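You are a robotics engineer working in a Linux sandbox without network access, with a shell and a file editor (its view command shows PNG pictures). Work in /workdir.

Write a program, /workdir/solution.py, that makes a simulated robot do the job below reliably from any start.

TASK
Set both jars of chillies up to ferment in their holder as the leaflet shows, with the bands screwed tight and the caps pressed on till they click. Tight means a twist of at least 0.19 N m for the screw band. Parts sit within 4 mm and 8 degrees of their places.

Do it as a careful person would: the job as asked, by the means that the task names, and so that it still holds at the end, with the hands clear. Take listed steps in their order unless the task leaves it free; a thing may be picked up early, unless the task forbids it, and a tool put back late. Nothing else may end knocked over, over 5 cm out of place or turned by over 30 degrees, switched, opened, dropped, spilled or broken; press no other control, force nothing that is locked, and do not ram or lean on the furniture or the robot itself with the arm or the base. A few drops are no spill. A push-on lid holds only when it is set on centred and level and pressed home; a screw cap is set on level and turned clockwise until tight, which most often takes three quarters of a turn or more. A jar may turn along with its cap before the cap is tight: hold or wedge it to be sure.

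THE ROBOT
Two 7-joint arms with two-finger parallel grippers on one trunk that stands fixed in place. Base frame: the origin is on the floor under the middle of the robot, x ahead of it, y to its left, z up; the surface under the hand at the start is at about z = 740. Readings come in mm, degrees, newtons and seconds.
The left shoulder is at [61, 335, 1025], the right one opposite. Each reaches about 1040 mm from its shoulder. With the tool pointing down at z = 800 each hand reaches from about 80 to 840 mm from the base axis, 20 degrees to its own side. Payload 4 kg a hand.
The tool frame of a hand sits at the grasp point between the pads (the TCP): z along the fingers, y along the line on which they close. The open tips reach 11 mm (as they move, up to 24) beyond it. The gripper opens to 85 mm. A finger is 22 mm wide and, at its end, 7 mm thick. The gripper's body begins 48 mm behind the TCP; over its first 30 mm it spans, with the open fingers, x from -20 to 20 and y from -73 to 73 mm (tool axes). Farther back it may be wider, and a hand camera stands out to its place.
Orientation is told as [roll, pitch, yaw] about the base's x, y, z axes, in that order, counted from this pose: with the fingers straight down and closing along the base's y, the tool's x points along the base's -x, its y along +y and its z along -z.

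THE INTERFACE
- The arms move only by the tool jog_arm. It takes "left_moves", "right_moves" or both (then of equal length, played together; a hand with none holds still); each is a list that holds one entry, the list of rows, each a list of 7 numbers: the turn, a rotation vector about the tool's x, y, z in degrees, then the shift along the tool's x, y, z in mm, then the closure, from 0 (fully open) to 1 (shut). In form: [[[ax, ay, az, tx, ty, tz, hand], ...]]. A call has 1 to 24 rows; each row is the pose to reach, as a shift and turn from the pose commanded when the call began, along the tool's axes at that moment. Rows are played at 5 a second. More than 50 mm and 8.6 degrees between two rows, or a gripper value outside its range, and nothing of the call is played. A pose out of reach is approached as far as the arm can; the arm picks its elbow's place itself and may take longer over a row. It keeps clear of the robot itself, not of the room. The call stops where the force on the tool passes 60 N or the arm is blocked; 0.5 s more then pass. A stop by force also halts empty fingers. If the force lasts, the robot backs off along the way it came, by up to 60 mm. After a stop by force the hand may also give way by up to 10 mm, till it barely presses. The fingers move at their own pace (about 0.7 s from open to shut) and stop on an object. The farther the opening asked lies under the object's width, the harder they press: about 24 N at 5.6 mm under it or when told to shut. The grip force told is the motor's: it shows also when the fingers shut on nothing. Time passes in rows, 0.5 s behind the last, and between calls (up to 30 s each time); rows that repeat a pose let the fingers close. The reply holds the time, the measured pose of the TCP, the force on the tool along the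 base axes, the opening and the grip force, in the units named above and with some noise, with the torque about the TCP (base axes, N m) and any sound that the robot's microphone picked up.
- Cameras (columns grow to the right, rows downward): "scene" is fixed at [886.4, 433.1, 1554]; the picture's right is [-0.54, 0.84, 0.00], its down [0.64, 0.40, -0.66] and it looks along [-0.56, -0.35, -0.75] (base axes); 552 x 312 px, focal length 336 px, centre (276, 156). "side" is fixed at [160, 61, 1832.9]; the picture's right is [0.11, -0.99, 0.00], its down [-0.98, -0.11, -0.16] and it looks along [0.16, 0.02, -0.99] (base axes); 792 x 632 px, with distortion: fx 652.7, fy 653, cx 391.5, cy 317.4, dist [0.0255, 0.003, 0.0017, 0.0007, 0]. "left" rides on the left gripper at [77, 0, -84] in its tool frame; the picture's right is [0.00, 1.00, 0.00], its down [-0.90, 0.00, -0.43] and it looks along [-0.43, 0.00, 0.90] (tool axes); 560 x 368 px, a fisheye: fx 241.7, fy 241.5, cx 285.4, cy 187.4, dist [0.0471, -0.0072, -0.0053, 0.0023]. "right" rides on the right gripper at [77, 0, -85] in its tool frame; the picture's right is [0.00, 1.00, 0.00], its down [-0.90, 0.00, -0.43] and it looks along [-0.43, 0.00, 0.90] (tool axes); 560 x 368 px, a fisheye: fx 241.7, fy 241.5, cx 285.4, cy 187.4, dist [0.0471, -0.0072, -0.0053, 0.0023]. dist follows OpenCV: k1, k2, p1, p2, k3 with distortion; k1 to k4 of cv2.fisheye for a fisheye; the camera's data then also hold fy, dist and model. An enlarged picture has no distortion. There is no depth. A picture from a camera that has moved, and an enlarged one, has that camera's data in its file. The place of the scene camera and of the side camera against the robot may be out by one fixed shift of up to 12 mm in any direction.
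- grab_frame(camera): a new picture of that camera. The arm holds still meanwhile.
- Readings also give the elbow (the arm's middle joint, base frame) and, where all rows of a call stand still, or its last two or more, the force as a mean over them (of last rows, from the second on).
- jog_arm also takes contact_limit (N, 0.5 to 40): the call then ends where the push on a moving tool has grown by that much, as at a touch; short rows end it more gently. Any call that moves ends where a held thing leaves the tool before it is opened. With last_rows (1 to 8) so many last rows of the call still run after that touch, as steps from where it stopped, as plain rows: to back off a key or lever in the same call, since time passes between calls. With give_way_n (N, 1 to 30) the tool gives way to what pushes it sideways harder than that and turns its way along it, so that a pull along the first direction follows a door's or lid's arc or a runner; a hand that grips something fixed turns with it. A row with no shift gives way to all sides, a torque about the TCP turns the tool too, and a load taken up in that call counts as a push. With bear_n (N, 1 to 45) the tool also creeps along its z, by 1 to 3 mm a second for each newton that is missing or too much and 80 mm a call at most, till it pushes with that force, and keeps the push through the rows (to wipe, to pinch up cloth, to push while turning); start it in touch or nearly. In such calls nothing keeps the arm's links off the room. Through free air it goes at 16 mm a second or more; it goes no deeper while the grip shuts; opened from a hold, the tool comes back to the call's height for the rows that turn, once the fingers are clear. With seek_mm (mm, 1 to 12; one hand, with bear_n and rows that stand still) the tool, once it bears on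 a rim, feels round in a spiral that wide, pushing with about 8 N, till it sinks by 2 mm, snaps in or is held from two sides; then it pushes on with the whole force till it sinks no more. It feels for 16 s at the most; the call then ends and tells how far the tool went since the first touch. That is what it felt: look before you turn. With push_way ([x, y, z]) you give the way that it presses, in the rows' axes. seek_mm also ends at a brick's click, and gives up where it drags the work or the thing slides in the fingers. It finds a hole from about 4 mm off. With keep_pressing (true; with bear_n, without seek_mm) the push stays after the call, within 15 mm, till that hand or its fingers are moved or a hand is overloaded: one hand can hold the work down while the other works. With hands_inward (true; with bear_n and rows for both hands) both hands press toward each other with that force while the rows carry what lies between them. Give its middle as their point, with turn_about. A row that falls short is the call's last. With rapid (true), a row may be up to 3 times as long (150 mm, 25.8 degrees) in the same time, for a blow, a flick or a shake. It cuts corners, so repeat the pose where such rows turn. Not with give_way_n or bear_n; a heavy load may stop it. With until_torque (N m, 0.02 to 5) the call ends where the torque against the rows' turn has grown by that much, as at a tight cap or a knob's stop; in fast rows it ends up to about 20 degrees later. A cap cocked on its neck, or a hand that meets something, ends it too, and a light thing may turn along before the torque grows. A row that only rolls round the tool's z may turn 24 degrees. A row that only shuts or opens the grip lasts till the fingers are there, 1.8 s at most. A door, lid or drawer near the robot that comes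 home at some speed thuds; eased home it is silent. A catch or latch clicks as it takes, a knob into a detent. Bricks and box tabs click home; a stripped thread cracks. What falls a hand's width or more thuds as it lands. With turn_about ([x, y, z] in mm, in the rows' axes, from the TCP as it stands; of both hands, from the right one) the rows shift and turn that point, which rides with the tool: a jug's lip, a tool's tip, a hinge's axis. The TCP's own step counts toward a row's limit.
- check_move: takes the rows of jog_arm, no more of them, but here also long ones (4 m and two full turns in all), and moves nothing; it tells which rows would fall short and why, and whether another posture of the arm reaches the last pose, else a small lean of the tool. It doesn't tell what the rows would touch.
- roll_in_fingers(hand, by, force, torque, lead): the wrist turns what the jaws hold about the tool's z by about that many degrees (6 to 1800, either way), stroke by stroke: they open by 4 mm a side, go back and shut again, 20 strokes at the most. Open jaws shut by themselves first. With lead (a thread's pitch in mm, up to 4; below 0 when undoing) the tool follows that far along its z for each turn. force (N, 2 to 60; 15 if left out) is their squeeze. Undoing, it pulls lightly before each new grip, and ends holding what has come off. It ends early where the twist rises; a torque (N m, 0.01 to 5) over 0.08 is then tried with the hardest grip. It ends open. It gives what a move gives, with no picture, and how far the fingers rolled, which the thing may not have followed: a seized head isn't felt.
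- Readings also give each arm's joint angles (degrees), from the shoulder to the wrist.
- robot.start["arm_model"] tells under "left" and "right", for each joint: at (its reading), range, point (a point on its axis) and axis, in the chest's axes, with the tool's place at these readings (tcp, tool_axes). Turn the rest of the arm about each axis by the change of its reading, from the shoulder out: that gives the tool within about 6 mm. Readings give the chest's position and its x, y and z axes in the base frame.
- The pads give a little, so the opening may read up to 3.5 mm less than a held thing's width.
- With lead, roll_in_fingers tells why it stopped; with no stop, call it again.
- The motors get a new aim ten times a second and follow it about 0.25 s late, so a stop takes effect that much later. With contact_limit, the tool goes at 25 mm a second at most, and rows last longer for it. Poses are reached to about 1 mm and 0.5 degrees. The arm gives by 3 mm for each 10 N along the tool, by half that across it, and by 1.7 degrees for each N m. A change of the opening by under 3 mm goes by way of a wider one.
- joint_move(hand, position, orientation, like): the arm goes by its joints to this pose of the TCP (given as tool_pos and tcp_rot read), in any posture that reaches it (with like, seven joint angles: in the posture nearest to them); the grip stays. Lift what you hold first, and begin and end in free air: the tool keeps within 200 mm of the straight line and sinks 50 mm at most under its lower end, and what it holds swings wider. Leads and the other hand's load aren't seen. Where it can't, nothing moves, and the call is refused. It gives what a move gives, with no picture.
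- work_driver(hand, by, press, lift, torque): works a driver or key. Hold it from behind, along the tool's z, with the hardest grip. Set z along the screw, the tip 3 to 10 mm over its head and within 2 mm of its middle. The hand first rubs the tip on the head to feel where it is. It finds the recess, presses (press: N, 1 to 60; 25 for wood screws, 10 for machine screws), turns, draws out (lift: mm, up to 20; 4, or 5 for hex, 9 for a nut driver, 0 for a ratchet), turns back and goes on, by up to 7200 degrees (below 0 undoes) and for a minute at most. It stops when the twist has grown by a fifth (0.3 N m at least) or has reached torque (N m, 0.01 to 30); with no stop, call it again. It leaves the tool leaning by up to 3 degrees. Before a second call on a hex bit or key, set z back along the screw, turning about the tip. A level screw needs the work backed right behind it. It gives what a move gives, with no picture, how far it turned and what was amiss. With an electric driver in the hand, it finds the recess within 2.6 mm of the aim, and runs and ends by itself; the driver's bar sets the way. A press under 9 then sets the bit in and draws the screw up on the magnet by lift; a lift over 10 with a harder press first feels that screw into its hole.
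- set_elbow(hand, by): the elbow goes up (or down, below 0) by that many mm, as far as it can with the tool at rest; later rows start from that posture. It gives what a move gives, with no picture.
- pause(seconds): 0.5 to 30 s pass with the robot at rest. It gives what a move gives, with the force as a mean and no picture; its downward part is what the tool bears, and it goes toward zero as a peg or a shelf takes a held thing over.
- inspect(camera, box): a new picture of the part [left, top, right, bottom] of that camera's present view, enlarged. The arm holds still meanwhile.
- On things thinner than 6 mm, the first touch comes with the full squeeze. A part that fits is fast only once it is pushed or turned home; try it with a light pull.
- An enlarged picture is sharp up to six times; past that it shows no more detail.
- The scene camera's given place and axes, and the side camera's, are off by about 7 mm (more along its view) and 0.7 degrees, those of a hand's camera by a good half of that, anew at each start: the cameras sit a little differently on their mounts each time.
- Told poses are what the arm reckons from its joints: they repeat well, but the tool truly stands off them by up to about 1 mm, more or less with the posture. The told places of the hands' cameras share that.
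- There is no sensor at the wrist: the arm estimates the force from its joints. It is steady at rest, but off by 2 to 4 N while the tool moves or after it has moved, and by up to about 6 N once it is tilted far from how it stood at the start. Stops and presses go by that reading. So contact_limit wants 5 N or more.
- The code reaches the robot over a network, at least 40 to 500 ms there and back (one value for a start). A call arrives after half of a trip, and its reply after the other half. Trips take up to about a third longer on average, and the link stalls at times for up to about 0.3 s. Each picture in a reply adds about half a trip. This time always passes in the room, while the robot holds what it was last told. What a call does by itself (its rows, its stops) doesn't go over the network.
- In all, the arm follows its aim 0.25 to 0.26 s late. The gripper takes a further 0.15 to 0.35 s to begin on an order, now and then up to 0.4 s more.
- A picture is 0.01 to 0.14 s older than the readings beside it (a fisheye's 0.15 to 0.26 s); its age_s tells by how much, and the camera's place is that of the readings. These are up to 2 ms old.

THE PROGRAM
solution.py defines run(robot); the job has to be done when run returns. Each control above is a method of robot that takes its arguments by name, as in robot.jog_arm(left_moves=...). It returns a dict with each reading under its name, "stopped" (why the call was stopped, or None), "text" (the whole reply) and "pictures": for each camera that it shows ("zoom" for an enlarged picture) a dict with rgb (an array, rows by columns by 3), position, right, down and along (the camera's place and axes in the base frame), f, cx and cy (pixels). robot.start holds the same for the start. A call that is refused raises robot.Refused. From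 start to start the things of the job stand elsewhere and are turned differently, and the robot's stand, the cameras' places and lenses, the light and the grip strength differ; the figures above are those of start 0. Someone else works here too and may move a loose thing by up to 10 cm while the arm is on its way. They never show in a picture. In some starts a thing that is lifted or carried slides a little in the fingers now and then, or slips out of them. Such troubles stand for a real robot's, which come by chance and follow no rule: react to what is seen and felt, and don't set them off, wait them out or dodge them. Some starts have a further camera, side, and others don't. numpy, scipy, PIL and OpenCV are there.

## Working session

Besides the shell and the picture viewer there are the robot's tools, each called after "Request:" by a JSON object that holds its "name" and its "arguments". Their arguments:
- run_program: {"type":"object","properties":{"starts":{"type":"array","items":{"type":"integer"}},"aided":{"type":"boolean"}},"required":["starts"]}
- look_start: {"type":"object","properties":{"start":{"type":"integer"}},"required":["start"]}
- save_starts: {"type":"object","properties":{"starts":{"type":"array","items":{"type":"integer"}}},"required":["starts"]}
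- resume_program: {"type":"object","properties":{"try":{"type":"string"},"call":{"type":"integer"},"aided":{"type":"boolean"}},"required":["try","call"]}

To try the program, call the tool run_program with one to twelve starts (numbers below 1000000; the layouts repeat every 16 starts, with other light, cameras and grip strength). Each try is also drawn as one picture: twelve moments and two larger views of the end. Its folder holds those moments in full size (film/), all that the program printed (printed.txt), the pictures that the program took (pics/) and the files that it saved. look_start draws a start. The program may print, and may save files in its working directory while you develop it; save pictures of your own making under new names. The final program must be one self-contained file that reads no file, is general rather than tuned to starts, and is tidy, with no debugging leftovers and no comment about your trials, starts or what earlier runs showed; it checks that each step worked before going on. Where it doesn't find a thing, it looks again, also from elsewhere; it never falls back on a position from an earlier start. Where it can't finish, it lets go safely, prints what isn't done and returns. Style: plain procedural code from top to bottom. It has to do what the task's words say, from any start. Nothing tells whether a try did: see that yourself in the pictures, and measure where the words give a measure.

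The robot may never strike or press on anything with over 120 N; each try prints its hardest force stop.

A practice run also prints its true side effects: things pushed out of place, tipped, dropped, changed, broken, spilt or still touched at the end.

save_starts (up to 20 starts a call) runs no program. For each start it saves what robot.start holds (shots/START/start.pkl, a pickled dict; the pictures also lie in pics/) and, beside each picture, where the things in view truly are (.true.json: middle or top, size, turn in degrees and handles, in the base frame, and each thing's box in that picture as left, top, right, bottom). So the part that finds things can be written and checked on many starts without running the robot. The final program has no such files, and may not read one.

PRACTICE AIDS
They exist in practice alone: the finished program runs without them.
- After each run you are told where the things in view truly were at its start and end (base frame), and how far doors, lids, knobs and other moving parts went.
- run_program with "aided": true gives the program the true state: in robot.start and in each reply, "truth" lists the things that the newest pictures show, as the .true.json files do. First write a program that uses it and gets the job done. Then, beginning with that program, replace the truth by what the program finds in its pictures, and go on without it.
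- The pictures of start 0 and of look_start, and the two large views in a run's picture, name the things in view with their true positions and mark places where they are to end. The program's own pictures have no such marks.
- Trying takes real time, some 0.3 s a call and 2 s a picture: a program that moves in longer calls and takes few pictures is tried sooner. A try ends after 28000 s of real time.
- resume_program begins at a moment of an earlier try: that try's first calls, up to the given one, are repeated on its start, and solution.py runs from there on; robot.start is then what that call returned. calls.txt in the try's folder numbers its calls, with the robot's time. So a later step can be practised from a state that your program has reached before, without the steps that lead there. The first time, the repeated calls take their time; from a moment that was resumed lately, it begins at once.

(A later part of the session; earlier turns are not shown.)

```bash
cd /workdir; ls; ls dev runs; echo; tail -n 60 runs/008_start30/log.txt
```

```text
dev
pics
runs
shots
solution.py
start0
dev:
cal.pkl
mont.py
t_cal.py
t_dim.py
t_dim0.py
t_fing.py
v0.py
x_core.py
x_mech.py

runs:
002_start0
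003_start0
004_start0
004_start12
004_start3
005_start1
005_start10
005_start11
005_start13
005_start15
005_start2
005_start7
006_start14
007_start14
007_start4
008_start14
008_start30
008_start46

  FIT placed  bell [570.74 168.84 912.04] [-0.73  6.67] moved [ 1.78  5.68 17.08] in tool [  5.42   0.44 124.87] [ 6.77 -0.73]
zoom watch bell [233, 148, 339, 254] 1231.7 276.7 206.5 (560, 560, 3)
   TRUTH {'name': 'red chilli jar', 'centre': [571.0, 164.0, 812.0], 'yaw': 154.0, 'tilt': 0, 'foot_top_z': [762.0, 862.0]}
   TRUTH {'name': 'pickling weight', 'centre': [571.0, 164.0, 845.0], 'yaw': -109.0, 'tilt': 0, 'foot_top_z': [832.0, 858.0]}
   TRUTH {'name': 'grommet lid', 'centre': [571.0, 164.0, 868.0], 'yaw': 167.0, 'tilt': 0, 'foot_top_z': [856.0, 880.0]}
   TRUTH {'name': 'airlock bell', 'centre': [571.0, 165.0, 910.0], 'yaw': -13.0, 'tilt': 0, 'foot_top_z': [892.0, 928.0]}
   TRUTH {'name': 'airlock cup', 'centre': [572.0, 165.0, 898.0], 'yaw': -15.0, 'tilt': 0, 'foot_top_z': [865.0, 931.0]}
   TRUTH {'name': 'screw band', 'centre': [571.0, 164.0, 860.0], 'yaw': -136.0, 'tilt': 0, 'foot_top_z': [852.0, 868.0]}
go [ 570.1  162.7 1000. ] left [ 569.9  162.3 1000.7] yaw -90.0 [-0.   0.1] q7 -103.8 F [-1.1, 1.4, -0.6] T [-0.37, -0.16, 0.05] w 28.0 0.0 t 212.2 
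go [ 419.  459. 1000.] left [420.2 458.9 999. ] yaw -90.1 [ 0. -0.] q7 -65.1 F [1.9, 1.7, -1.8] T [-0.44, 0.37, 0.08] w 85.1 0.0 t 215.1 
go [419. 459. 837.] left [419.9 459.6 836.5] yaw -90.0 [-0.   0.1] q7 -58.3 F [1.3, 2.2, -0.5] T [-0.48, 0.17, 0.01] w 61.3 0.2 t 216.6 
zoom cap [222, 124, 346, 248] 1048.6 286.3 286.3 (560, 560, 3)
  FIT  cap [418.17 457.72 749.8 ] [-0.04 -0.18] moved [-0.83 -1.28 -0.2 ] in tool [-1.88 -1.58 86.7 ] [-0.18 -0.14]
go [418.2 457.7 792.3] left [418.7 457.2 792. ] yaw -90.0 [-0.   0.1] q7 -56.0 F [-0.3, 2.0, 0.0] T [-0.4, -0.01, 0.06] w 61.3 0.0 t 217.6 
go [418.2 457.7 774.8] left [418.7 457.9 774.7] yaw -90.0 [-0.   0.1] q7 -55.0 F [-0.7, 0.7, 0.0] T [-0.25, 0.04, 0.13] w 61.3 0.0 t 218.4 
go [418.3 457.8 774.7] left [418.9 458.  775.1] yaw -90.0 [ 0. -0.] q7 -55.0 F [0.0, -0.1, -0.1] T [-0.13, 0.1, 0.12] w 38.9 40.9 t 220.3 
go [418.3 457.8 804.7] left [418.8 457.6 804.7] yaw -90.0 [ 0.  -0.1] q7 -56.3 F [-0.5, 0.0, -2.5] T [-0.18, 0.05, 0.02] w 38.9 40.4 t 221.3 
go [ 418.5  457.7 1030. ] left [ 418.3  457.3 1030.2] yaw -90.1 [-0.  -0.1] q7 -65.6 F [-1.3, -1.1, -0.1] T [0.08, -0.13, 0.06] w 38.9 40.2 t 223.2 
zoom held cap [198, 149, 369, 320] 691.9 286.6 119.7 (560, 560, 3)
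  FIT held  cap [ 417.46  457.53 1005.39] [-0.51 -0.55] moved [-0.15  0.51  0.49] in tool [ 0.23 -0.88 24.81] [-0.55 -0.41]
go [ 569.8  162.9 1030. ] left [ 569.   164.2 1030.3] yaw -90.1 [-0.  -0.1] q7 -103.5 F [0.8, -0.6, 0.1] T [0.09, 0.11, -0.02] w 38.9 40.9 t 226.3 
go [569.8 162.9 963.8] left [569.5 162.3 964. ] yaw -90.1 [-0.  -0.1] q7 -103.9 F [-0.7, 1.4, 0.0] T [-0.31, -0.23, -0.01] w 38.9 40.6 t 228.0 
zoom held cap [197, 148, 370, 321] 682.4 286.5 121.4 (560, 560, 3)
  FIT held  cap [568.71 162.51 938.46] [-0.1  -0.52] moved [ 0.05 -0.02 -0.73] in tool [ 0.21 -0.83 25.54] [-0.52 -0.  ]
go [569.7 162.7 938.8] left [570.7 162.7 954.9] yaw -90.0 [ 0.  -0.6] q7 -103.8 F [-0.3, -0.4, 1.1] T [-0.03, -0.01, 0.01] w 38.9 41.2 t 230.0 ["stopped in row 6 (left hand): the force on the tool changed by as much as was asked; the commanded pose now lies on the row's line, as far along as the tool got"]
zoom watch cap [234, 148, 339, 254] 1235.8 274.1 206.3 (560, 560, 3)
   TRUTH {'name': 'red chilli jar', 'centre': [571.0, 164.0, 812.0], 'yaw': 154.0, 'tilt': 0, 'foot_top_z': [762.0, 862.0]}
   TRUTH {'name': 'pickling weight', 'centre': [571.0, 164.0, 845.0], 'yaw': -109.0, 'tilt': 0, 'foot_top_z': [832.0, 858.0]}
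   TRUTH {'name': 'grommet lid', 'centre': [571.0, 164.0, 868.0], 'yaw': 167.0, 'tilt': 0, 'foot_top_z': [856.0, 880.0]}
   TRUTH {'name': 'airlock bell', 'centre': [572.0, 164.0, 911.0], 'yaw': -13.0, 'tilt': 1, 'foot_top_z': [892.0, 929.0]}
   TRUTH {'name': 'airlock cup', 'centre': [572.0, 164.0, 898.0], 'yaw': -15.0, 'tilt': 1, 'foot_top_z': [865.0, 931.0]}
   TRUTH {'name': 'screw band', 'centre': [571.0, 164.0, 860.0], 'yaw': -136.0, 'tilt': 0, 'foot_top_z': [852.0, 868.0]}
   TRUTH {'name': 'airlock cap', 'centre': [571.0, 164.0, 936.0], 'yaw': 31.0, 'tilt': 1, 'foot_top_z': [930.0, 943.0]}
bottom of cap at [  1.13  -0.23 168.12]
go [570.7 162.7 954.9] left [570.2 162.9 946.3] yaw -90.0 [ 0.1 -0.2] q7 -103.8 F [-1.0, 1.7, 8.2] T [-0.11, -0.03, 0.11] w 38.9 40.5 t 232.5 ['heard: snap']
bottom of cap at [  0.46   0.01 159.52]
go [570.2 162.9 946.3] left [570.3 162.9 946.2] yaw -90.0 [ 0.  -0.4] q7 -103.7 F [-1.4, 0.7, 13.6] T [-0.01, 0.12, 0.11] w 38.9 40.8 t 234.8 
bottom of cap at [  0.64  -0.03 159.42]
go [570.3 162.9 946.2] left [571.6 162.4 945.7] yaw -90.0 [-0.2 -0.8] q7 -103.5 F [-2.6, 1.6, 26.5] T [-0.13, 0.28, 0.05] w 38.9 40.9 t 237.2 
bottom of cap at [  2.12  -0.62 158.92]
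zoom watch cap [233, 148, 339, 253] 1231.7 276.7 209.4 (560, 560, 3)
   TRUTH {'name': 'red chilli jar', 'centre': [571.0, 164.0, 812.0], 'yaw': 154.0, 'tilt': 0, 'foot_top_z': [762.0, 862.0]}
   TRUTH {'name': 'pickling weight', 'centre': [572.0, 164.0, 845.0], 'yaw': -109.0, 'tilt': 0, 'foot_top_z': [832.0, 858.0]}
   TRUTH {'name': 'grommet lid', 'centre': [571.0, 164.0, 868.0], 'yaw': 167.0, 'tilt': 0, 'foot_top_z': [856.0, 880.0]}
   TRUTH {'name': 'airlock bell', 'centre': [572.0, 164.0, 910.0], 'yaw': -12.0, 'tilt': 1, 'foot_top_z': [892.0, 928.0]}
   TRUTH {'name': 'airlock cup', 'centre': [572.0, 164.0, 898.0], 'yaw': -15.0, 'tilt': 1, 'foot_top_z': [864.0, 931.0]}
   TRUTH {'name': 'screw band', 'centre': [571.0, 164.0, 860.0], 'yaw': -136.0, 'tilt': 0, 'foot_top_z': [852.0, 868.0]}
   TRUTH {'name': 'airlock cap', 'centre': [572.0, 163.0, 928.0], 'yaw': 31.0, 'tilt': 1, 'foot_top_z': [921.0, 934.0]}
go [571.6 162.4 945.7] left [571.6 162.4 946. ] yaw -90.0 [-0.2 -0.8] q7 -103.6 F [0.3, -0.1, 0.0] T [-0.07, 0.03, 0.08] w 44.8 0.1 t 239.7 
go [ 571.6  162.4 1015.7] left [570.1 162.2 998.7] yaw -90.0 [-0.1 -0.1] q7 -103.9 F [0.1, -0.5, -0.6] T [-0.03, 0.04, 0.02] w 44.8 0.1 t 241.0 
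zoom placed cap [217, 125, 349, 257] 978.7 290.4 263.7 (560, 560, 3)
  FIT placed  cap [570.12 162.92 919.96] [ 0.24 -0.74] moved [ 1.16 -0.25 -4.  ] in tool [ 0.85 -0.12 78.74] [-0.84  0.34]
zoom watch cap [233, 148, 339, 253] 1231.7 276.7 209.4 (560, 560, 3)
   TRUTH {'name': 'red chilli jar', 'centre': [571.0, 164.0, 812.0], 'yaw': 154.0, 'tilt': 0, 'foot_top_z': [762.0, 862.0]}
   TRUTH {'name': 'pickling weight', 'centre': [571.0, 164.0, 845.0], 'yaw': -109.0, 'tilt': 0, 'foot_top_z': [832.0, 858.0]}
   TRUTH {'name': 'grommet lid', 'centre': [571.0, 164.0, 868.0], 'yaw': 167.0, 'tilt': 0, 'foot_top_z': [856.0, 880.0]}
   TRUTH {'name': 'airlock bell', 'centre': [572.0, 164.0, 910.0], 'yaw': -12.0, 'tilt': 0, 'foot_top_z': [892.0, 928.0]}
   TRUTH {'name': 'airlock cup', 'centre': [572.0, 164.0, 898.0], 'yaw': -15.0, 'tilt': 0, 'foot_top_z': [865.0, 931.0]}
   TRUTH {'name': 'screw band', 'centre': [571.0, 164.0, 860.0], 'yaw': -136.0, 'tilt': 0, 'foot_top_z': [852.0, 868.0]}
   TRUTH {'name': 'airlock cap', 'centre': [572.0, 164.0, 928.0], 'yaw': 31.0, 'tilt': 0, 'foot_top_z': [922.0, 934.0]}
```

```bash
cd /workdir; tail -n 50 runs/008_start46/log.txt
```

```text
go [419. 459. 837.] left [419.2 459.1 836.7] yaw -90.0 [-0.1  0.1] q7 -59.2 F [-0.2, 0.6, 0.3] T [-0.11, -0.07, 0.03] w 61.2 0.1 t 216.1 
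zoom cap [223, 123, 347, 247] 1047.6 281.7 291.1 (560, 560, 3)
  FIT  cap [417.9  460.09 750.77] [-0.03 -0.21] moved [-1.1   1.09  0.77] in tool [ 1.14 -1.15 85.93] [-0.31 -0.13]
go [417.9 460.1 793.2] left [418.3 459.4 792.9] yaw -90.0 [-0.1  0.2] q7 -56.8 F [0.5, 1.4, 0.3] T [-0.15, 0.12, 0.14] w 61.2 0.1 t 217.3 
go [417.9 460.1 775.7] left [418.3 460.3 775.6] yaw -90.0 [-0.1  0.1] q7 -55.9 F [-1.0, 0.2, -0.3] T [-0.06, -0.07, 0.26] w 61.2 0.0 t 218.4 
go [418.  460.1 775.7] left [418.3 460.3 775.8] yaw -90.0 [-0.1 -0. ] q7 -55.9 F [-1.0, 0.0, -0.1] T [0.0, -0.06, 0.27] w 38.7 31.3 t 220.4 
go [418.  460.1 805.7] left [417.6 460.4 805.8] yaw -90.0 [-0.1 -0. ] q7 -58.4 F [-0.4, -0.3, -1.7] T [0.09, 0.0, -0.01] w 38.7 30.5 t 221.5 
go [ 417.9  460.2 1030. ] left [ 417.7  459.4 1029.7] yaw -90.0 [-0.1  0.1] q7 -66.0 F [-0.9, 0.8, -1.0] T [-0.09, -0.14, 0.14] w 38.7 30.8 t 223.2 
zoom held cap [198, 149, 370, 321] 686.7 284.8 119.0 (560, 560, 3)
  FIT held  cap [ 417.9   459.59 1005.63] [ 0.6  -0.74] moved [0.64 0.4  0.96] in tool [ 0.23  0.24 24.07] [-0.84  0.5 ]
go [ 568.7  166.5 1030. ] left [ 567.4  167.6 1029.7] yaw -90.0 [ 0. -0.] q7 -104.4 F [0.1, 0.4, -1.0] T [-0.05, 0.01, 0.18] w 38.7 31.0 t 226.6 
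go [568.7 166.5 963.1] left [568.6 166.5 963. ] yaw -90.0 [ 0. -0.] q7 -103.9 F [-1.1, 0.0, 0.4] T [0.12, -0.06, 0.19] w 38.7 31.3 t 228.4 
zoom held cap [199, 149, 372, 322] 680.6 279.5 118.6 (560, 560, 3)
  FIT held  cap [568.27 166.4  938.64] [ 0.16 -0.88] moved [-0.57 -0.33 -0.28] in tool [-0.1  -0.33 24.36] [-0.88  0.16]
go [568.7 166.5 938. ] left [569.3 166.3 956.3] yaw -90.0 [ 0.  -0.5] q7 -104.0 F [-0.6, -0.6, 0.2] T [0.08, -0.13, 0.01] w 38.7 31.3 t 230.6 ["stopped in row 6 (left hand): the force on the tool changed by as much as was asked; the commanded pose now lies on the row's line, as far along as the tool got"]
zoom watch cap [235, 147, 340, 253] 1235.8 268.4 211.3 (560, 560, 3)
   TRUTH {'name': 'red chilli jar', 'centre': [571.0, 165.0, 812.0], 'yaw': 53.0, 'tilt': 0, 'foot_top_z': [762.0, 862.0]}
   TRUTH {'name': 'pickling weight', 'centre': [570.0, 165.0, 845.0], 'yaw': 151.0, 'tilt': 0, 'foot_top_z': [832.0, 858.0]}
   TRUTH {'name': 'grommet lid', 'centre': [571.0, 166.0, 868.0], 'yaw': 68.0, 'tilt': 0, 'foot_top_z': [856.0, 880.0]}
   TRUTH {'name': 'airlock bell', 'centre': [570.0, 166.0, 911.0], 'yaw': -12.0, 'tilt': 1, 'foot_top_z': [892.0, 929.0]}
   TRUTH {'name': 'airlock cup', 'centre': [572.0, 166.0, 898.0], 'yaw': -15.0, 'tilt': 1, 'foot_top_z': [865.0, 931.0]}
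   TRUTH {'name': 'screw band', 'centre': [571.0, 165.0, 865.0], 'yaw': 167.0, 'tilt': 0, 'foot_top_z': [856.0, 873.0]}
   TRUTH {'name': 'airlock cap', 'centre': [570.0, 165.0, 937.0], 'yaw': 31.0, 'tilt': 1, 'foot_top_z': [930.0, 944.0]}
bottom of cap at [  0.78  -0.19 170.24]
go [569.3 166.3 956.3] left [570.  166.7 955.5] yaw -89.9 [ 0.3 -0.7] q7 -104.2 F [1.5, 0.1, 8.7] T [0.06, 0.04, 0.08] w 38.7 31.2 t 233.3 
bottom of cap at [  1.56   0.34 169.44]
go [570.  166.7 955.5] left [571.5 165.6 953. ] yaw -89.9 [ 0.2 -1.3] q7 -104.3 F [0.5, -0.1, 13.3] T [0.12, -0.21, 0.22] w 39.2 30.3 t 235.8 
bottom of cap at [  3.31  -0.81 166.95]
go [571.5 165.6 953. ] left [571.  166.2 937.5] yaw -90.0 [-0.2 -0.8] q7 -103.6 F [-2.3, 0.6, 20.6] T [-0.04, 0.23, 0.16] w 38.7 30.5 t 238.3 ['heard: snap']
bottom of cap at [  2.61  -0.38 151.44]
zoom watch cap [234, 147, 340, 253] 1231.7 271.0 211.6 (560, 560, 3)
   TRUTH {'name': 'red chilli jar', 'centre': [571.0, 165.0, 812.0], 'yaw': 54.0, 'tilt': 0, 'foot_top_z': [762.0, 862.0]}
   TRUTH {'name': 'pickling weight', 'centre': [570.0, 165.0, 845.0], 'yaw': 151.0, 'tilt': 0, 'foot_top_z': [832.0, 858.0]}
   TRUTH {'name': 'grommet lid', 'centre': [571.0, 165.0, 868.0], 'yaw': 68.0, 'tilt': 0, 'foot_top_z': [856.0, 880.0]}
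   TRUTH {'name': 'airlock bell', 'centre': [570.0, 166.0, 910.0], 'yaw': -11.0, 'tilt': 1, 'foot_top_z': [892.0, 928.0]}
   TRUTH {'name': 'airlock cup', 'centre': [571.0, 165.0, 898.0], 'yaw': -14.0, 'tilt': 1, 'foot_top_z': [865.0, 931.0]}
   TRUTH {'name': 'screw band', 'centre': [571.0, 165.0, 865.0], 'yaw': 167.0, 'tilt': 0, 'foot_top_z': [856.0, 873.0]}
   TRUTH {'name': 'airlock cap', 'centre': [572.0, 165.0, 928.0], 'yaw': 33.0, 'tilt': 1, 'foot_top_z': [921.0, 934.0]}
go [571.  166.2 937.5] left [570.9 166.2 937.7] yaw -90.0 [-0.2 -0.8] q7 -103.6 F [-2.3, -0.6, -0.3] T [0.15, -0.26, 0.18] w 45.5 0.0 t 241.1 
go [ 571.   166.2 1007.5] left [569.3 165.7 993.3] yaw -90.0 [0.2 0.1] q7 -104.1 F [-0.9, 1.6, -1.0] T [-0.21, 0.04, 0.12] w 45.5 0.1 t 242.6 
zoom placed cap [217, 127, 353, 263] 943.8 281.5 247.3 (560, 560, 3)
  FIT placed  cap [570.96 167.07 922.08] [ 0.25 -1.11] moved [ 1.99  0.35 -1.92] in tool [ 1.12  1.78 71.22] [-0.91  0.15]
zoom watch cap [235, 147, 340, 253] 1235.8 268.4 211.3 (560, 560, 3)
   TRUTH {'name': 'red chilli jar', 'centre': [571.0, 165.0, 812.0], 'yaw': 54.0, 'tilt': 0, 'foot_top_z': [762.0, 862.0]}
   TRUTH {'name': 'pickling weight', 'centre': [570.0, 165.0, 845.0], 'yaw': 151.0, 'tilt': 0, 'foot_top_z': [832.0, 858.0]}
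   TRUTH {'name': 'grommet lid', 'centre': [571.0, 166.0, 868.0], 'yaw': 68.0, 'tilt': 0, 'foot_top_z': [856.0, 880.0]}
   TRUTH {'name': 'airlock bell', 'centre': [569.0, 166.0, 910.0], 'yaw': -11.0, 'tilt': 0, 'foot_top_z': [892.0, 928.0]}
   TRUTH {'name': 'airlock cup', 'centre': [571.0, 165.0, 898.0], 'yaw': -14.0, 'tilt': 0, 'foot_top_z': [865.0, 931.0]}
   TRUTH {'name': 'screw band', 'centre': [571.0, 165.0, 865.0], 'yaw': 167.0, 'tilt': 0, 'foot_top_z': [856.0, 873.0]}
   TRUTH {'name': 'airlock cap', 'centre': [571.0, 165.0, 928.0], 'yaw': 33.0, 'tilt': 0, 'foot_top_z': [922.0, 934.0]}
```

```bash
cd /workdir; cat dev/v0.py; cat dev/x_core.py; cat dev/x_mech.py
```

```text
import numpy as np, cv2, json, glob
from scipy.spatial.transform import Rotation
from scipy.optimize import least_squares
UP=np.array([0,0,1.])
def turn(v): return Rotation.from_rotvec(v,degrees=True).as_matrix()
def unit(v): return v/np.maximum(np.linalg.norm(v,axis=-1,keepdims=True),1e-12)
def load(f):
    j=json.load(open(f[:-4]+'.json')); rgb=cv2.imread(f)[:,:,::-1].copy()
    axes=np.array([j['right'],j['down'],j['along']]); u,_,vt=np.linalg.svd(axes)
    return dict(rgb=rgb,img=cv2.GaussianBlur(rgb.astype(np.float32),(0,0),0.8),eye=np.array(j['position']),axes=u@vt,f=j['f'],c=np.array([j['cx'],j['cy']])-.5,file=f)
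def corrected(pic,m):
    return {**pic,'eye':pic['eye']+m[:3]@pic['axes'],'axes':turn(m[3:6])@pic['axes']}
def project(pic,P):
    c=(P-pic['eye'])@pic['axes'].T
    return c[...,:2]/np.maximum(c[...,2:],1)*pic['f']+pic['c']
def sample(img,uv):
    uv=uv.astype(np.float32)
    return cv2.remap(img,uv[...,0],uv[...,1],cv2.INTER_LINEAR,borderMode=cv2.BORDER_REPLICATE)
def find_edges(pic,P,T,reach):
    uv=project(pic,P); t=unit(project(pic,P+.1*T)-uv); n=t[:,::-1]*[1,-1]
    step=.5 if reach<6 else 1.
    s=np.arange(-reach-1,reach+1.01,step)
    line=uv[:,None]+s[:,None]*n[:,None]
    prof=sum(sample(pic['img'],line+a*t[:,None]) for a in (-1.5,0,1.5))/3
    g=np.linalg.norm(prof[:,2:]-prof[:,:-2],axis=2)/(2*step); s=s[1:-1]
    peak=np.zeros_like(g); peak[:,1:-1]=g[:,1:-1]*(g[:,1:-1]>=g[:,2:])*(g[:,1:-1]>=g[:,:-2])
    k=np.clip(np.argmax(np.sqrt(peak)*np.exp(-.7*(s/reach)**2),axis=1),1,len(s)-2); i=np.arange(len(k))
    a,b,c=g[i,k-1],g[i,k],g[i,k+1]
    off=s[k]+step*np.clip(.5*(a-c)/np.minimum(a-2*b+c,-1e-6),-1,1)
    H,W=pic['img'].shape[:2]
    w=np.clip((peak[i,k]-1)/4,0,1)*(uv.min(1)>3)*(uv[:,0]<W-4)*(uv[:,1]<H-4)
    return uv+off[:,None]*n,n,w
def dataset(d):
    L=json.load(open(d+'/log.json')); F=sorted(glob.glob(d+'/pics/*zoom.png'))
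    for l,f in zip(L,F): l['file']=f
    return L
def circle(r,z,n):
    a=(np.arange(n)+.5)*2*np.pi/n
    return np.c_[r*np.cos(a),r*np.sin(a),np.full(n,z)],np.c_[-np.sin(a),np.cos(a),np.zeros(n)]
def holder_outline(d=(45,105,55,30)):
    P=[];T=[]
    for s in (-1,1):
        p,t=circle(d[3],0,48); P.append(p+[0,s*d[2],0]); T.append(t)
        a=np.linspace(-.95,.95,36); P.append(np.c_[a*0+s*d[0],a*d[1],a*0]); T.append(np.tile([0,1.,0],(36,1)))
        a=np.linspace(-.9,.9,18); P.append(np.c_[a*d[0],a*0+s*d[1],a*0]); T.append(np.tile([1.,0,0],(18,1)))
    return np.vstack(P),np.vstack(T)
def calibrate(pics,pose,dims=np.array([45,105,55,30.]),free=False):
    x=np.r_[np.zeros(6),pose,dims]
    def pts(x):
        Q,T=holder_outline(x[10:14]); R=turn([0,0,x[9]]); return Q@R.T+x[6:9],T@R.T
    for reach in (20,12,6,3,2):
        P,T=pts(x); E=[find_edges(corrected(p,x),P,T,reach) for p in pics]
        def res(x):
            P,_=pts(x)
            r=np.concatenate([w*((project(corrected(p,x),P)-e)*n).sum(1) for p,(e,n,w) in zip(pics,E)]); c=max(1,reach/3)
            return np.concatenate([np.sign(r)*c*np.sqrt(np.log1p((r/c)**2)),x[:3]*2,x[3:6]*20,(x[10:]-dims)*300,[(x[8]-780)*30,x[9]*100]])
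        r=least_squares(res,x); x=r.x
    return x,[np.median(np.abs(a)).round(2) for a in r.fun[:-12].reshape(len(pics),-1)]

def frame(axis):
    ax=np.cross(UP,axis); n=np.linalg.norm(ax)
    return turn(ax/max(n,1e-12)*np.degrees(np.arctan2(n,axis[2]))) if n>1e-9 or axis[2]>0 else turn([180,0,0])
def outline(shape,eye,n=48):
    """eye in local frame -> points, tangents, group"""
    P=[];T=[];G=[]
    for g,(r,z) in enumerate(shape['rings']):
        p,t=circle(r,z,max(16,int(n*r/20))); P.append(p);T.append(t);G+= [g]*len(p)
    d=np.hypot(*eye[:2]); b=np.arctan2(eye[1],eye[0])
    for g,(r,z0,z1) in enumerate(shape['walls']):
        if d>r*1.05:
            z=np.linspace(z0,z1,max(2,int((z1-z0)*n/125))+2)[1:-1]
            for s in (-1,1):
                a=b+s*np.arccos(r/d); P.append(np.c_[z*0+r*np.cos(a),z*0+r*np.sin(a),z]); T.append(np.tile(UP,(len(z),1))); G+=[100+g]*len(z)
    P=np.vstack(P);T=np.vstack(T);G=np.array(G)
    ray=P[:,None]+unit(eye-P)[:,None]*np.r_[np.arange(.8,6,.5),np.arange(6,70,1.5)][:,None]
    rr=np.hypot(ray[...,0],ray[...,1]); zz=ray[...,2]; hid=np.zeros(len(P),bool)
    for r0,r1,z0,z1 in shape['solids']:
        hid|=((rr>r0+.1*(r0>0))&(rr<r1-.1)&(zz>z0+.1)&(zz<z1-.1)).any(1)
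    return P[~hid],T[~hid],G[~hid]
def draw(pic,shape,pos,axis,im=None,col=(0,255,0)):
    R=frame(axis); Q,T,G=outline(shape,(pic['eye']-pos)@R); uv=project(pic,Q@R.T+pos)
    im=pic['rgb'].copy() if im is None else im
    for u in uv: cv2.circle(im,tuple((u*16).round().astype(int)),14,col,-1,cv2.LINE_AA,4)
    return im
def fit(pics,shape,pos,axis,reaches=(16,10,6,3,2),upright=0.):
    pos=np.array(pos,float); axis=np.array(axis,float)
    for reach in reaches:
        R=frame(axis); D=[]
        for p in pics:
            Q,T,G=outline(shape,(p['eye']-pos)@R); D.append((p,Q,*find_edges(p,Q@R.T+pos,T@R.T,reach)))
        def res(x):
            M=R@turn([x[3],x[4],0]); c=max(.7,reach/4)
            r=np.concatenate([w*((project(p,Q@M.T+pos+x[:3])-e)*n).sum(1) for p,Q,e,n,w in D])
            return np.r_[np.sign(r)*c*np.sqrt(np.log1p((r/c)**2)),x*.05,M[:2,2]*upright]
        x=least_squares(res,np.zeros(5),max_nfev=15).x
        pos=pos+x[:3]; axis=(R@turn([x[3],x[4],0]))[:,2]
    return pos,axis
SHAPES={
'cup':dict(rings=[(15.9,66),(14,66),(4.05,61),(16,17)],walls=[(16,17,66)],solids=[(14,16,17,66)],h=66),
'bell':dict(rings=[(9.6,36),(10.9,1)],walls=[(10.9,2,33)],solids=[(0,10.9,1,33),(0,9.6,0,36)],h=36),
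'band':dict(rings=[(27.85,16),(19.8,16),(28.3,0)],walls=[],solids=[(19.8,27.9,0,16)],h=16),
'lid':dict(rings=[(24.4,9),(24.4,6),(10,24),(10,9)],walls=[(10,9,24)],solids=[(0,24.4,6,9),(0,10,9,24)],h=24),
'weight':dict(rings=[(20.5,9),(20.5,1.4),(6,26),(7,9)],walls=[(7,9,25)],solids=[(0,20.5,1.4,9),(0,7,9,25)],h=26),
'cap':dict(rings=[(18.95,12),(19.5,0)],walls=[],solids=[(0,19,0,12)],h=12),
'jar':dict(rings=[(29.2,46),(29.2,30),(24.5,100),(21.5,100)],walls=[(29.1,6,72)],solids=[(0,29.1,4,70)],h=100),
}
def topic(p):
    axes=np.array([p['right'],p['down'],p['along']]); u,_,vt=np.linalg.svd(axes); rgb=np.ascontiguousarray(p['rgb'])
    return dict(rgb=rgb,img=cv2.GaussianBlur(rgb.astype(np.float32),(0,0),0.8),eye=np.array(p['position']),axes=u@vt,f=p['f'],c=np.array([p['cx'],p['cy']])-.5)
import time, pickle, json
import numpy as np, cv2
from scipy.spatial.transform import Rotation as Rot
def print(*a):
    with open('log.txt','a') as f: f.write(' '.join(map(str,a))+'\n')
R0=np.diag([-1.,1.,-1.])
S={'left':dict(grip=0.),'right':dict(grip=0.)}
SH={'left':np.array([61,335.]),'right':np.array([61,-335.])}
def az(h,p): return np.degrees(np.arctan2(p[1]-SH[h][1],p[0]-SH[h][0]))
def split(R):
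    z=-R[:,2]; ax=np.cross([0,0,1],z); n=np.linalg.norm(ax)
    lean=ax/max(n,1e-12)*np.degrees(np.arctan2(n,z[2]))
    Y=Rot.from_rotvec(lean,degrees=True).as_matrix().T@R@R0
    return np.degrees(np.arctan2(Y[1,0],Y[0,0])),lean
def ori(yaw,lean=(0,0,0)):
    return Rot.from_rotvec(lean,degrees=True).as_matrix()@Rot.from_euler('z',yaw,degrees=True).as_matrix()@R0
def note(r):
    S['last']=r
    for h in ('left','right'):
        if h+'_tool_pos' in r:
            s=S[h]
            s.update(p=np.array(r[h+'_tool_pos'],float),R=Rot.from_euler('xyz',r[h+'_tcp_rot'],degrees=True).as_matrix()@R0,q=r.get(h+'_joint angles'),w=r.get(h+'_gripper_width'))
            yaw,s['lean']=split(s['R'])
            guess=az(h,s['p'])-180+s['q'][6]*(1 if h=='right' else -1)
            s['yaw']=yaw+360*round((guess-yaw)/360)
    return r
def say(tag,h,r):
    s=S[h]
    print(tag,h,s['p'],'yaw %.1f'%s['yaw'],s['lean'][:2].round(1),'q7',s['q'][6],'F',r.get(h+'_contact_force'),'T',r.get(h+'_wrist_torque'),'w',s['w'],r.get(h+'_grip_force'),'t',r['time'],[l for l in r['text'].split('\n') if not l.startswith(('left_','right_','chest','time','left joints','right joints'))] or '')
def resync(h,g=1.):
    s=S[h]
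    if 'cp' not in s or np.linalg.norm(s['cp']-s['p'])>3: g=1.
    if g==1: s.update(cp=s['p'].copy(),cyaw=s['yaw'],clean=s['lean'].copy())
    else:
        for k in ('p','yaw','lean'): s['c'+k]=s['c'+k]+g*(s[k]-s['c'+k])
def go(robot,h,p=None,yaw=None,lean=None,grip=None,step=45,hold=0,free=True,**kw):
    s=S[h]
    if 'cp' not in s: resync(h)
    if grip is not None: s['grip']=grip
    p=s['cp'].copy() if p is None else np.array(p,float)
    yaw=s['cyaw'] if yaw is None else yaw
    lean=s['clean'] if lean is None else np.array(lean,float)
    while True:
        p0,y0,l0=s['cp'],s['cyaw'],s['clean']; Rc=ori(y0,l0)
        n=max(1,int(np.ceil(max(np.linalg.norm(p-p0)/step,(abs(yaw-y0)+np.linalg.norm(lean-l0))/8.3))))
        m=min(n,24-hold)
        rows=[]
        for k in range(1,m+1):
            a=k/n; R=ori(y0+a*(yaw-y0),l0+a*(lean-l0))
            rows.append([*Rot.from_matrix(Rc.T@R).as_rotvec(degrees=True),*(Rc.T@(p-p0)*a),s['grip']])
        rows+= [rows[-1]]*hold
        r=note(robot.jog_arm(**{h+'_moves':[np.array(rows).tolist()]},**kw))
        s.update(cp=p0+a*(p-p0),cyaw=y0+a*(yaw-y0),clean=l0+a*(lean-l0))
        if r['stopped'] or 'bear_n' in kw: resync(h)
        elif free and np.linalg.norm(p-p0)>5: resync(h,.3)
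        say('go %s'%p.round(1),h,r)
        if m==n or r['stopped']: return r
CAMP=np.array([77,0,-84.5]); CAMR=np.array([[0,1,0],[-.9034,0,-.4287],[-.4287,0,.9034]])
def fish(h,X):
    s=S[h]; c=CAMR@(s['R'].T@(np.array(X,float)-s['p'])-CAMP)
    th=np.arctan2(np.hypot(c[0],c[1]),c[2]); k=[0.0471,-0.0072,-0.0053,0.0023]
    td=th*(1+k[0]*th**2+k[1]*th**4+k[2]*th**6+k[3]*th**8)
    pic=S['start']['pictures'][h]
    u=c[:2]/max(1e-9,np.hypot(c[0],c[1]))*td*pic['f']+[pic['cx'],pic['cy']]
    return u,np.linalg.norm(c),pic
LOG=[]
def zoom(robot,h,X,half,tag=''):
    u,d,pic=fish(h,X); a=pic['f']*np.arctan(half/d); H,W=pic['rgb'].shape[:2]
    box=[int(max(0,u[0]-a)),int(max(0,u[1]-a)),int(min(W,u[0]+a)),int(min(H,u[1]+a))]
    r=robot.inspect(camera=h,box=box); p=r['pictures']['zoom']
    print('zoom',tag,box,p['f'],p['cx'],p['cy'],p['rgb'].shape)
    LOG.append(dict(tag=tag,hand=h,X=list(map(float,X)),p=S[h]['p'].tolist(),R=S[h]['R'].tolist(),w=S[h]['w'],q=S[h]['q'],pos=list(map(float,p['position'])),truth=r.get('truth')))
    json.dump(LOG,open('log.json','w'))
    return p
def aim(X,yaw,lean,dist,off=25):
    R=ori(yaw,lean); d=np.array([-np.sin(np.radians(off)),0,np.cos(np.radians(off))])
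    return np.array(X,float)-R@(CAMP+dist*d)
np.set_printoptions(precision=2,suppress=True,linewidth=200)
CAL={}
Z0=[0,0,0]
def tip(w): return np.sqrt(55**2-(w/2-7)**2)-31.1
def clos(w): return float(np.clip(1-w/85,0,1))
def look(robot,h,X,half,tag=''): return corrected(topic(zoom(robot,h,X,half,tag)),CAL[h])
N=[0]
def measure(robot,h,k,pos,axis=UP,upright=0,tag=''):
    sh=SHAPES[k]; p=look(robot,h,pos+axis*sh['h']/2,75 if k=='jar' else 48,tag+k)
    a,b=fit([p],sh,pos,axis,(20,14,10,6,3,2),upright); N[0]+=1
    cv2.imwrite('fit_%02d_%s%s.png'%(N[0],tag,k),draw(p,sh,a,b)[:,:,::-1])
    s=S[h]; print('  FIT',tag,k,a,np.degrees(b[:2]),'moved',a-pos,'in tool',(a-s['p'])@s['R'],np.degrees((b@s['R'])[:2]))
    return a,b
def exact(robot,h,p,yaw=None,lean=Z0,n=3):
    for i in range(1):
        go(robot,h,p,yaw,lean)
        if np.linalg.norm((S[h]['p']-p)[:2])<.3 and np.linalg.norm(S[h]['lean']-lean)<.3: break
def watch(robot,tag,z=860):
    zoom(robot,'right',[*S['pocket'][:2],z],70,'watch '+tag); tr(LOG[-1])
def calib(robot,h,hc):
    pics=[]
    for yaw,lean,dist in [(-90,[0,0,0],330),(-90,[0,0,0],225),(-180,[0,0,0],225),(-270,[0,0,0],225),(-270,[0,0,0],330)]:
        go(robot,h,aim(hc,yaw,lean,dist,20),yaw,lean); pics.append(topic(zoom(robot,h,hc,125,'calib')))
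    x,m=calibrate(pics,np.r_[hc,0]); CAL[h]=x; print('CAL',x,m); return x
GR={'jar':(58,45,100),'weight':(14,17,26),'lid':(20,12,24),'band':(56,2,16),'cup':(32,44,66),'bell':(22,27,36),'cap':(39,2.5,12)}
def pick(robot,h,k,X,yaw):
    w,tz,ht=GR[k]
    go(robot,h,[*S[h]['cp'][:2],1000]); go(robot,h,[X[0],X[1],1000],yaw,Z0,grip=0)
    go(robot,h,[X[0],X[1],X[2]+ht+75],yaw,Z0,grip=clos(w+22))
    pos,ax=measure(robot,h,k,np.array(X,float),upright=300)
    if k=='jar': pos=np.array(X,float)+[-.3,-.3,0]
    g=pos+UP*(tz+tip(w))
    go(robot,h,g+[0,0,ht-tz+8],yaw,Z0); exact(robot,h,g,yaw)
    go(robot,h,grip=1,hold=3)
    rel=(pos-S[h]['p'])@S[h]['R']
    go(robot,h,S[h]['cp']+[0,0,30],step=15); go(robot,h,[*S[h]['cp'][:2],1030])
    s=S[h]; a,b=measure(robot,h,k,s['p']+s['R']@rel,tag='held ')
    return (a-s['p'])@s['R'] if k!='jar' else rel*[1,0,1]
def over(robot,h,k,rel,target,yaw):
    R=ori(yaw); go(robot,h,[*(target-R@rel)[:2],1030],yaw,Z0)
    exact(robot,h,target-R@rel,yaw)
def down(robot,h,dz,lim,step=3):
    return go(robot,h,S[h]['cp']-[0,0,dz],step=step,contact_limit=lim)
def release(robot,h,k,extra=12):
    go(robot,h,grip=clos(GR[k][0]+extra),hold=3); go(robot,h,S[h]['cp']+[0,0,70],step=20)
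def state(save=None,load=None):
    if save: pickle.dump(({k:v for k,v in S.items()},CAL),open(save,'wb'))
    if load:
        a,b=pickle.load(open(load,'rb')); S.update(a); CAL.update(b)

def tr(r,*names):
    T=r.get('truth'); T=T['things'] if isinstance(T,dict) else T
    for t in T or []:
        if np.hypot(*(np.array(t['centre'][:2])-S['pocket'][:2]))<30: print('   TRUTH',{k:v for k,v in t.items() if k not in('box','size')})
```

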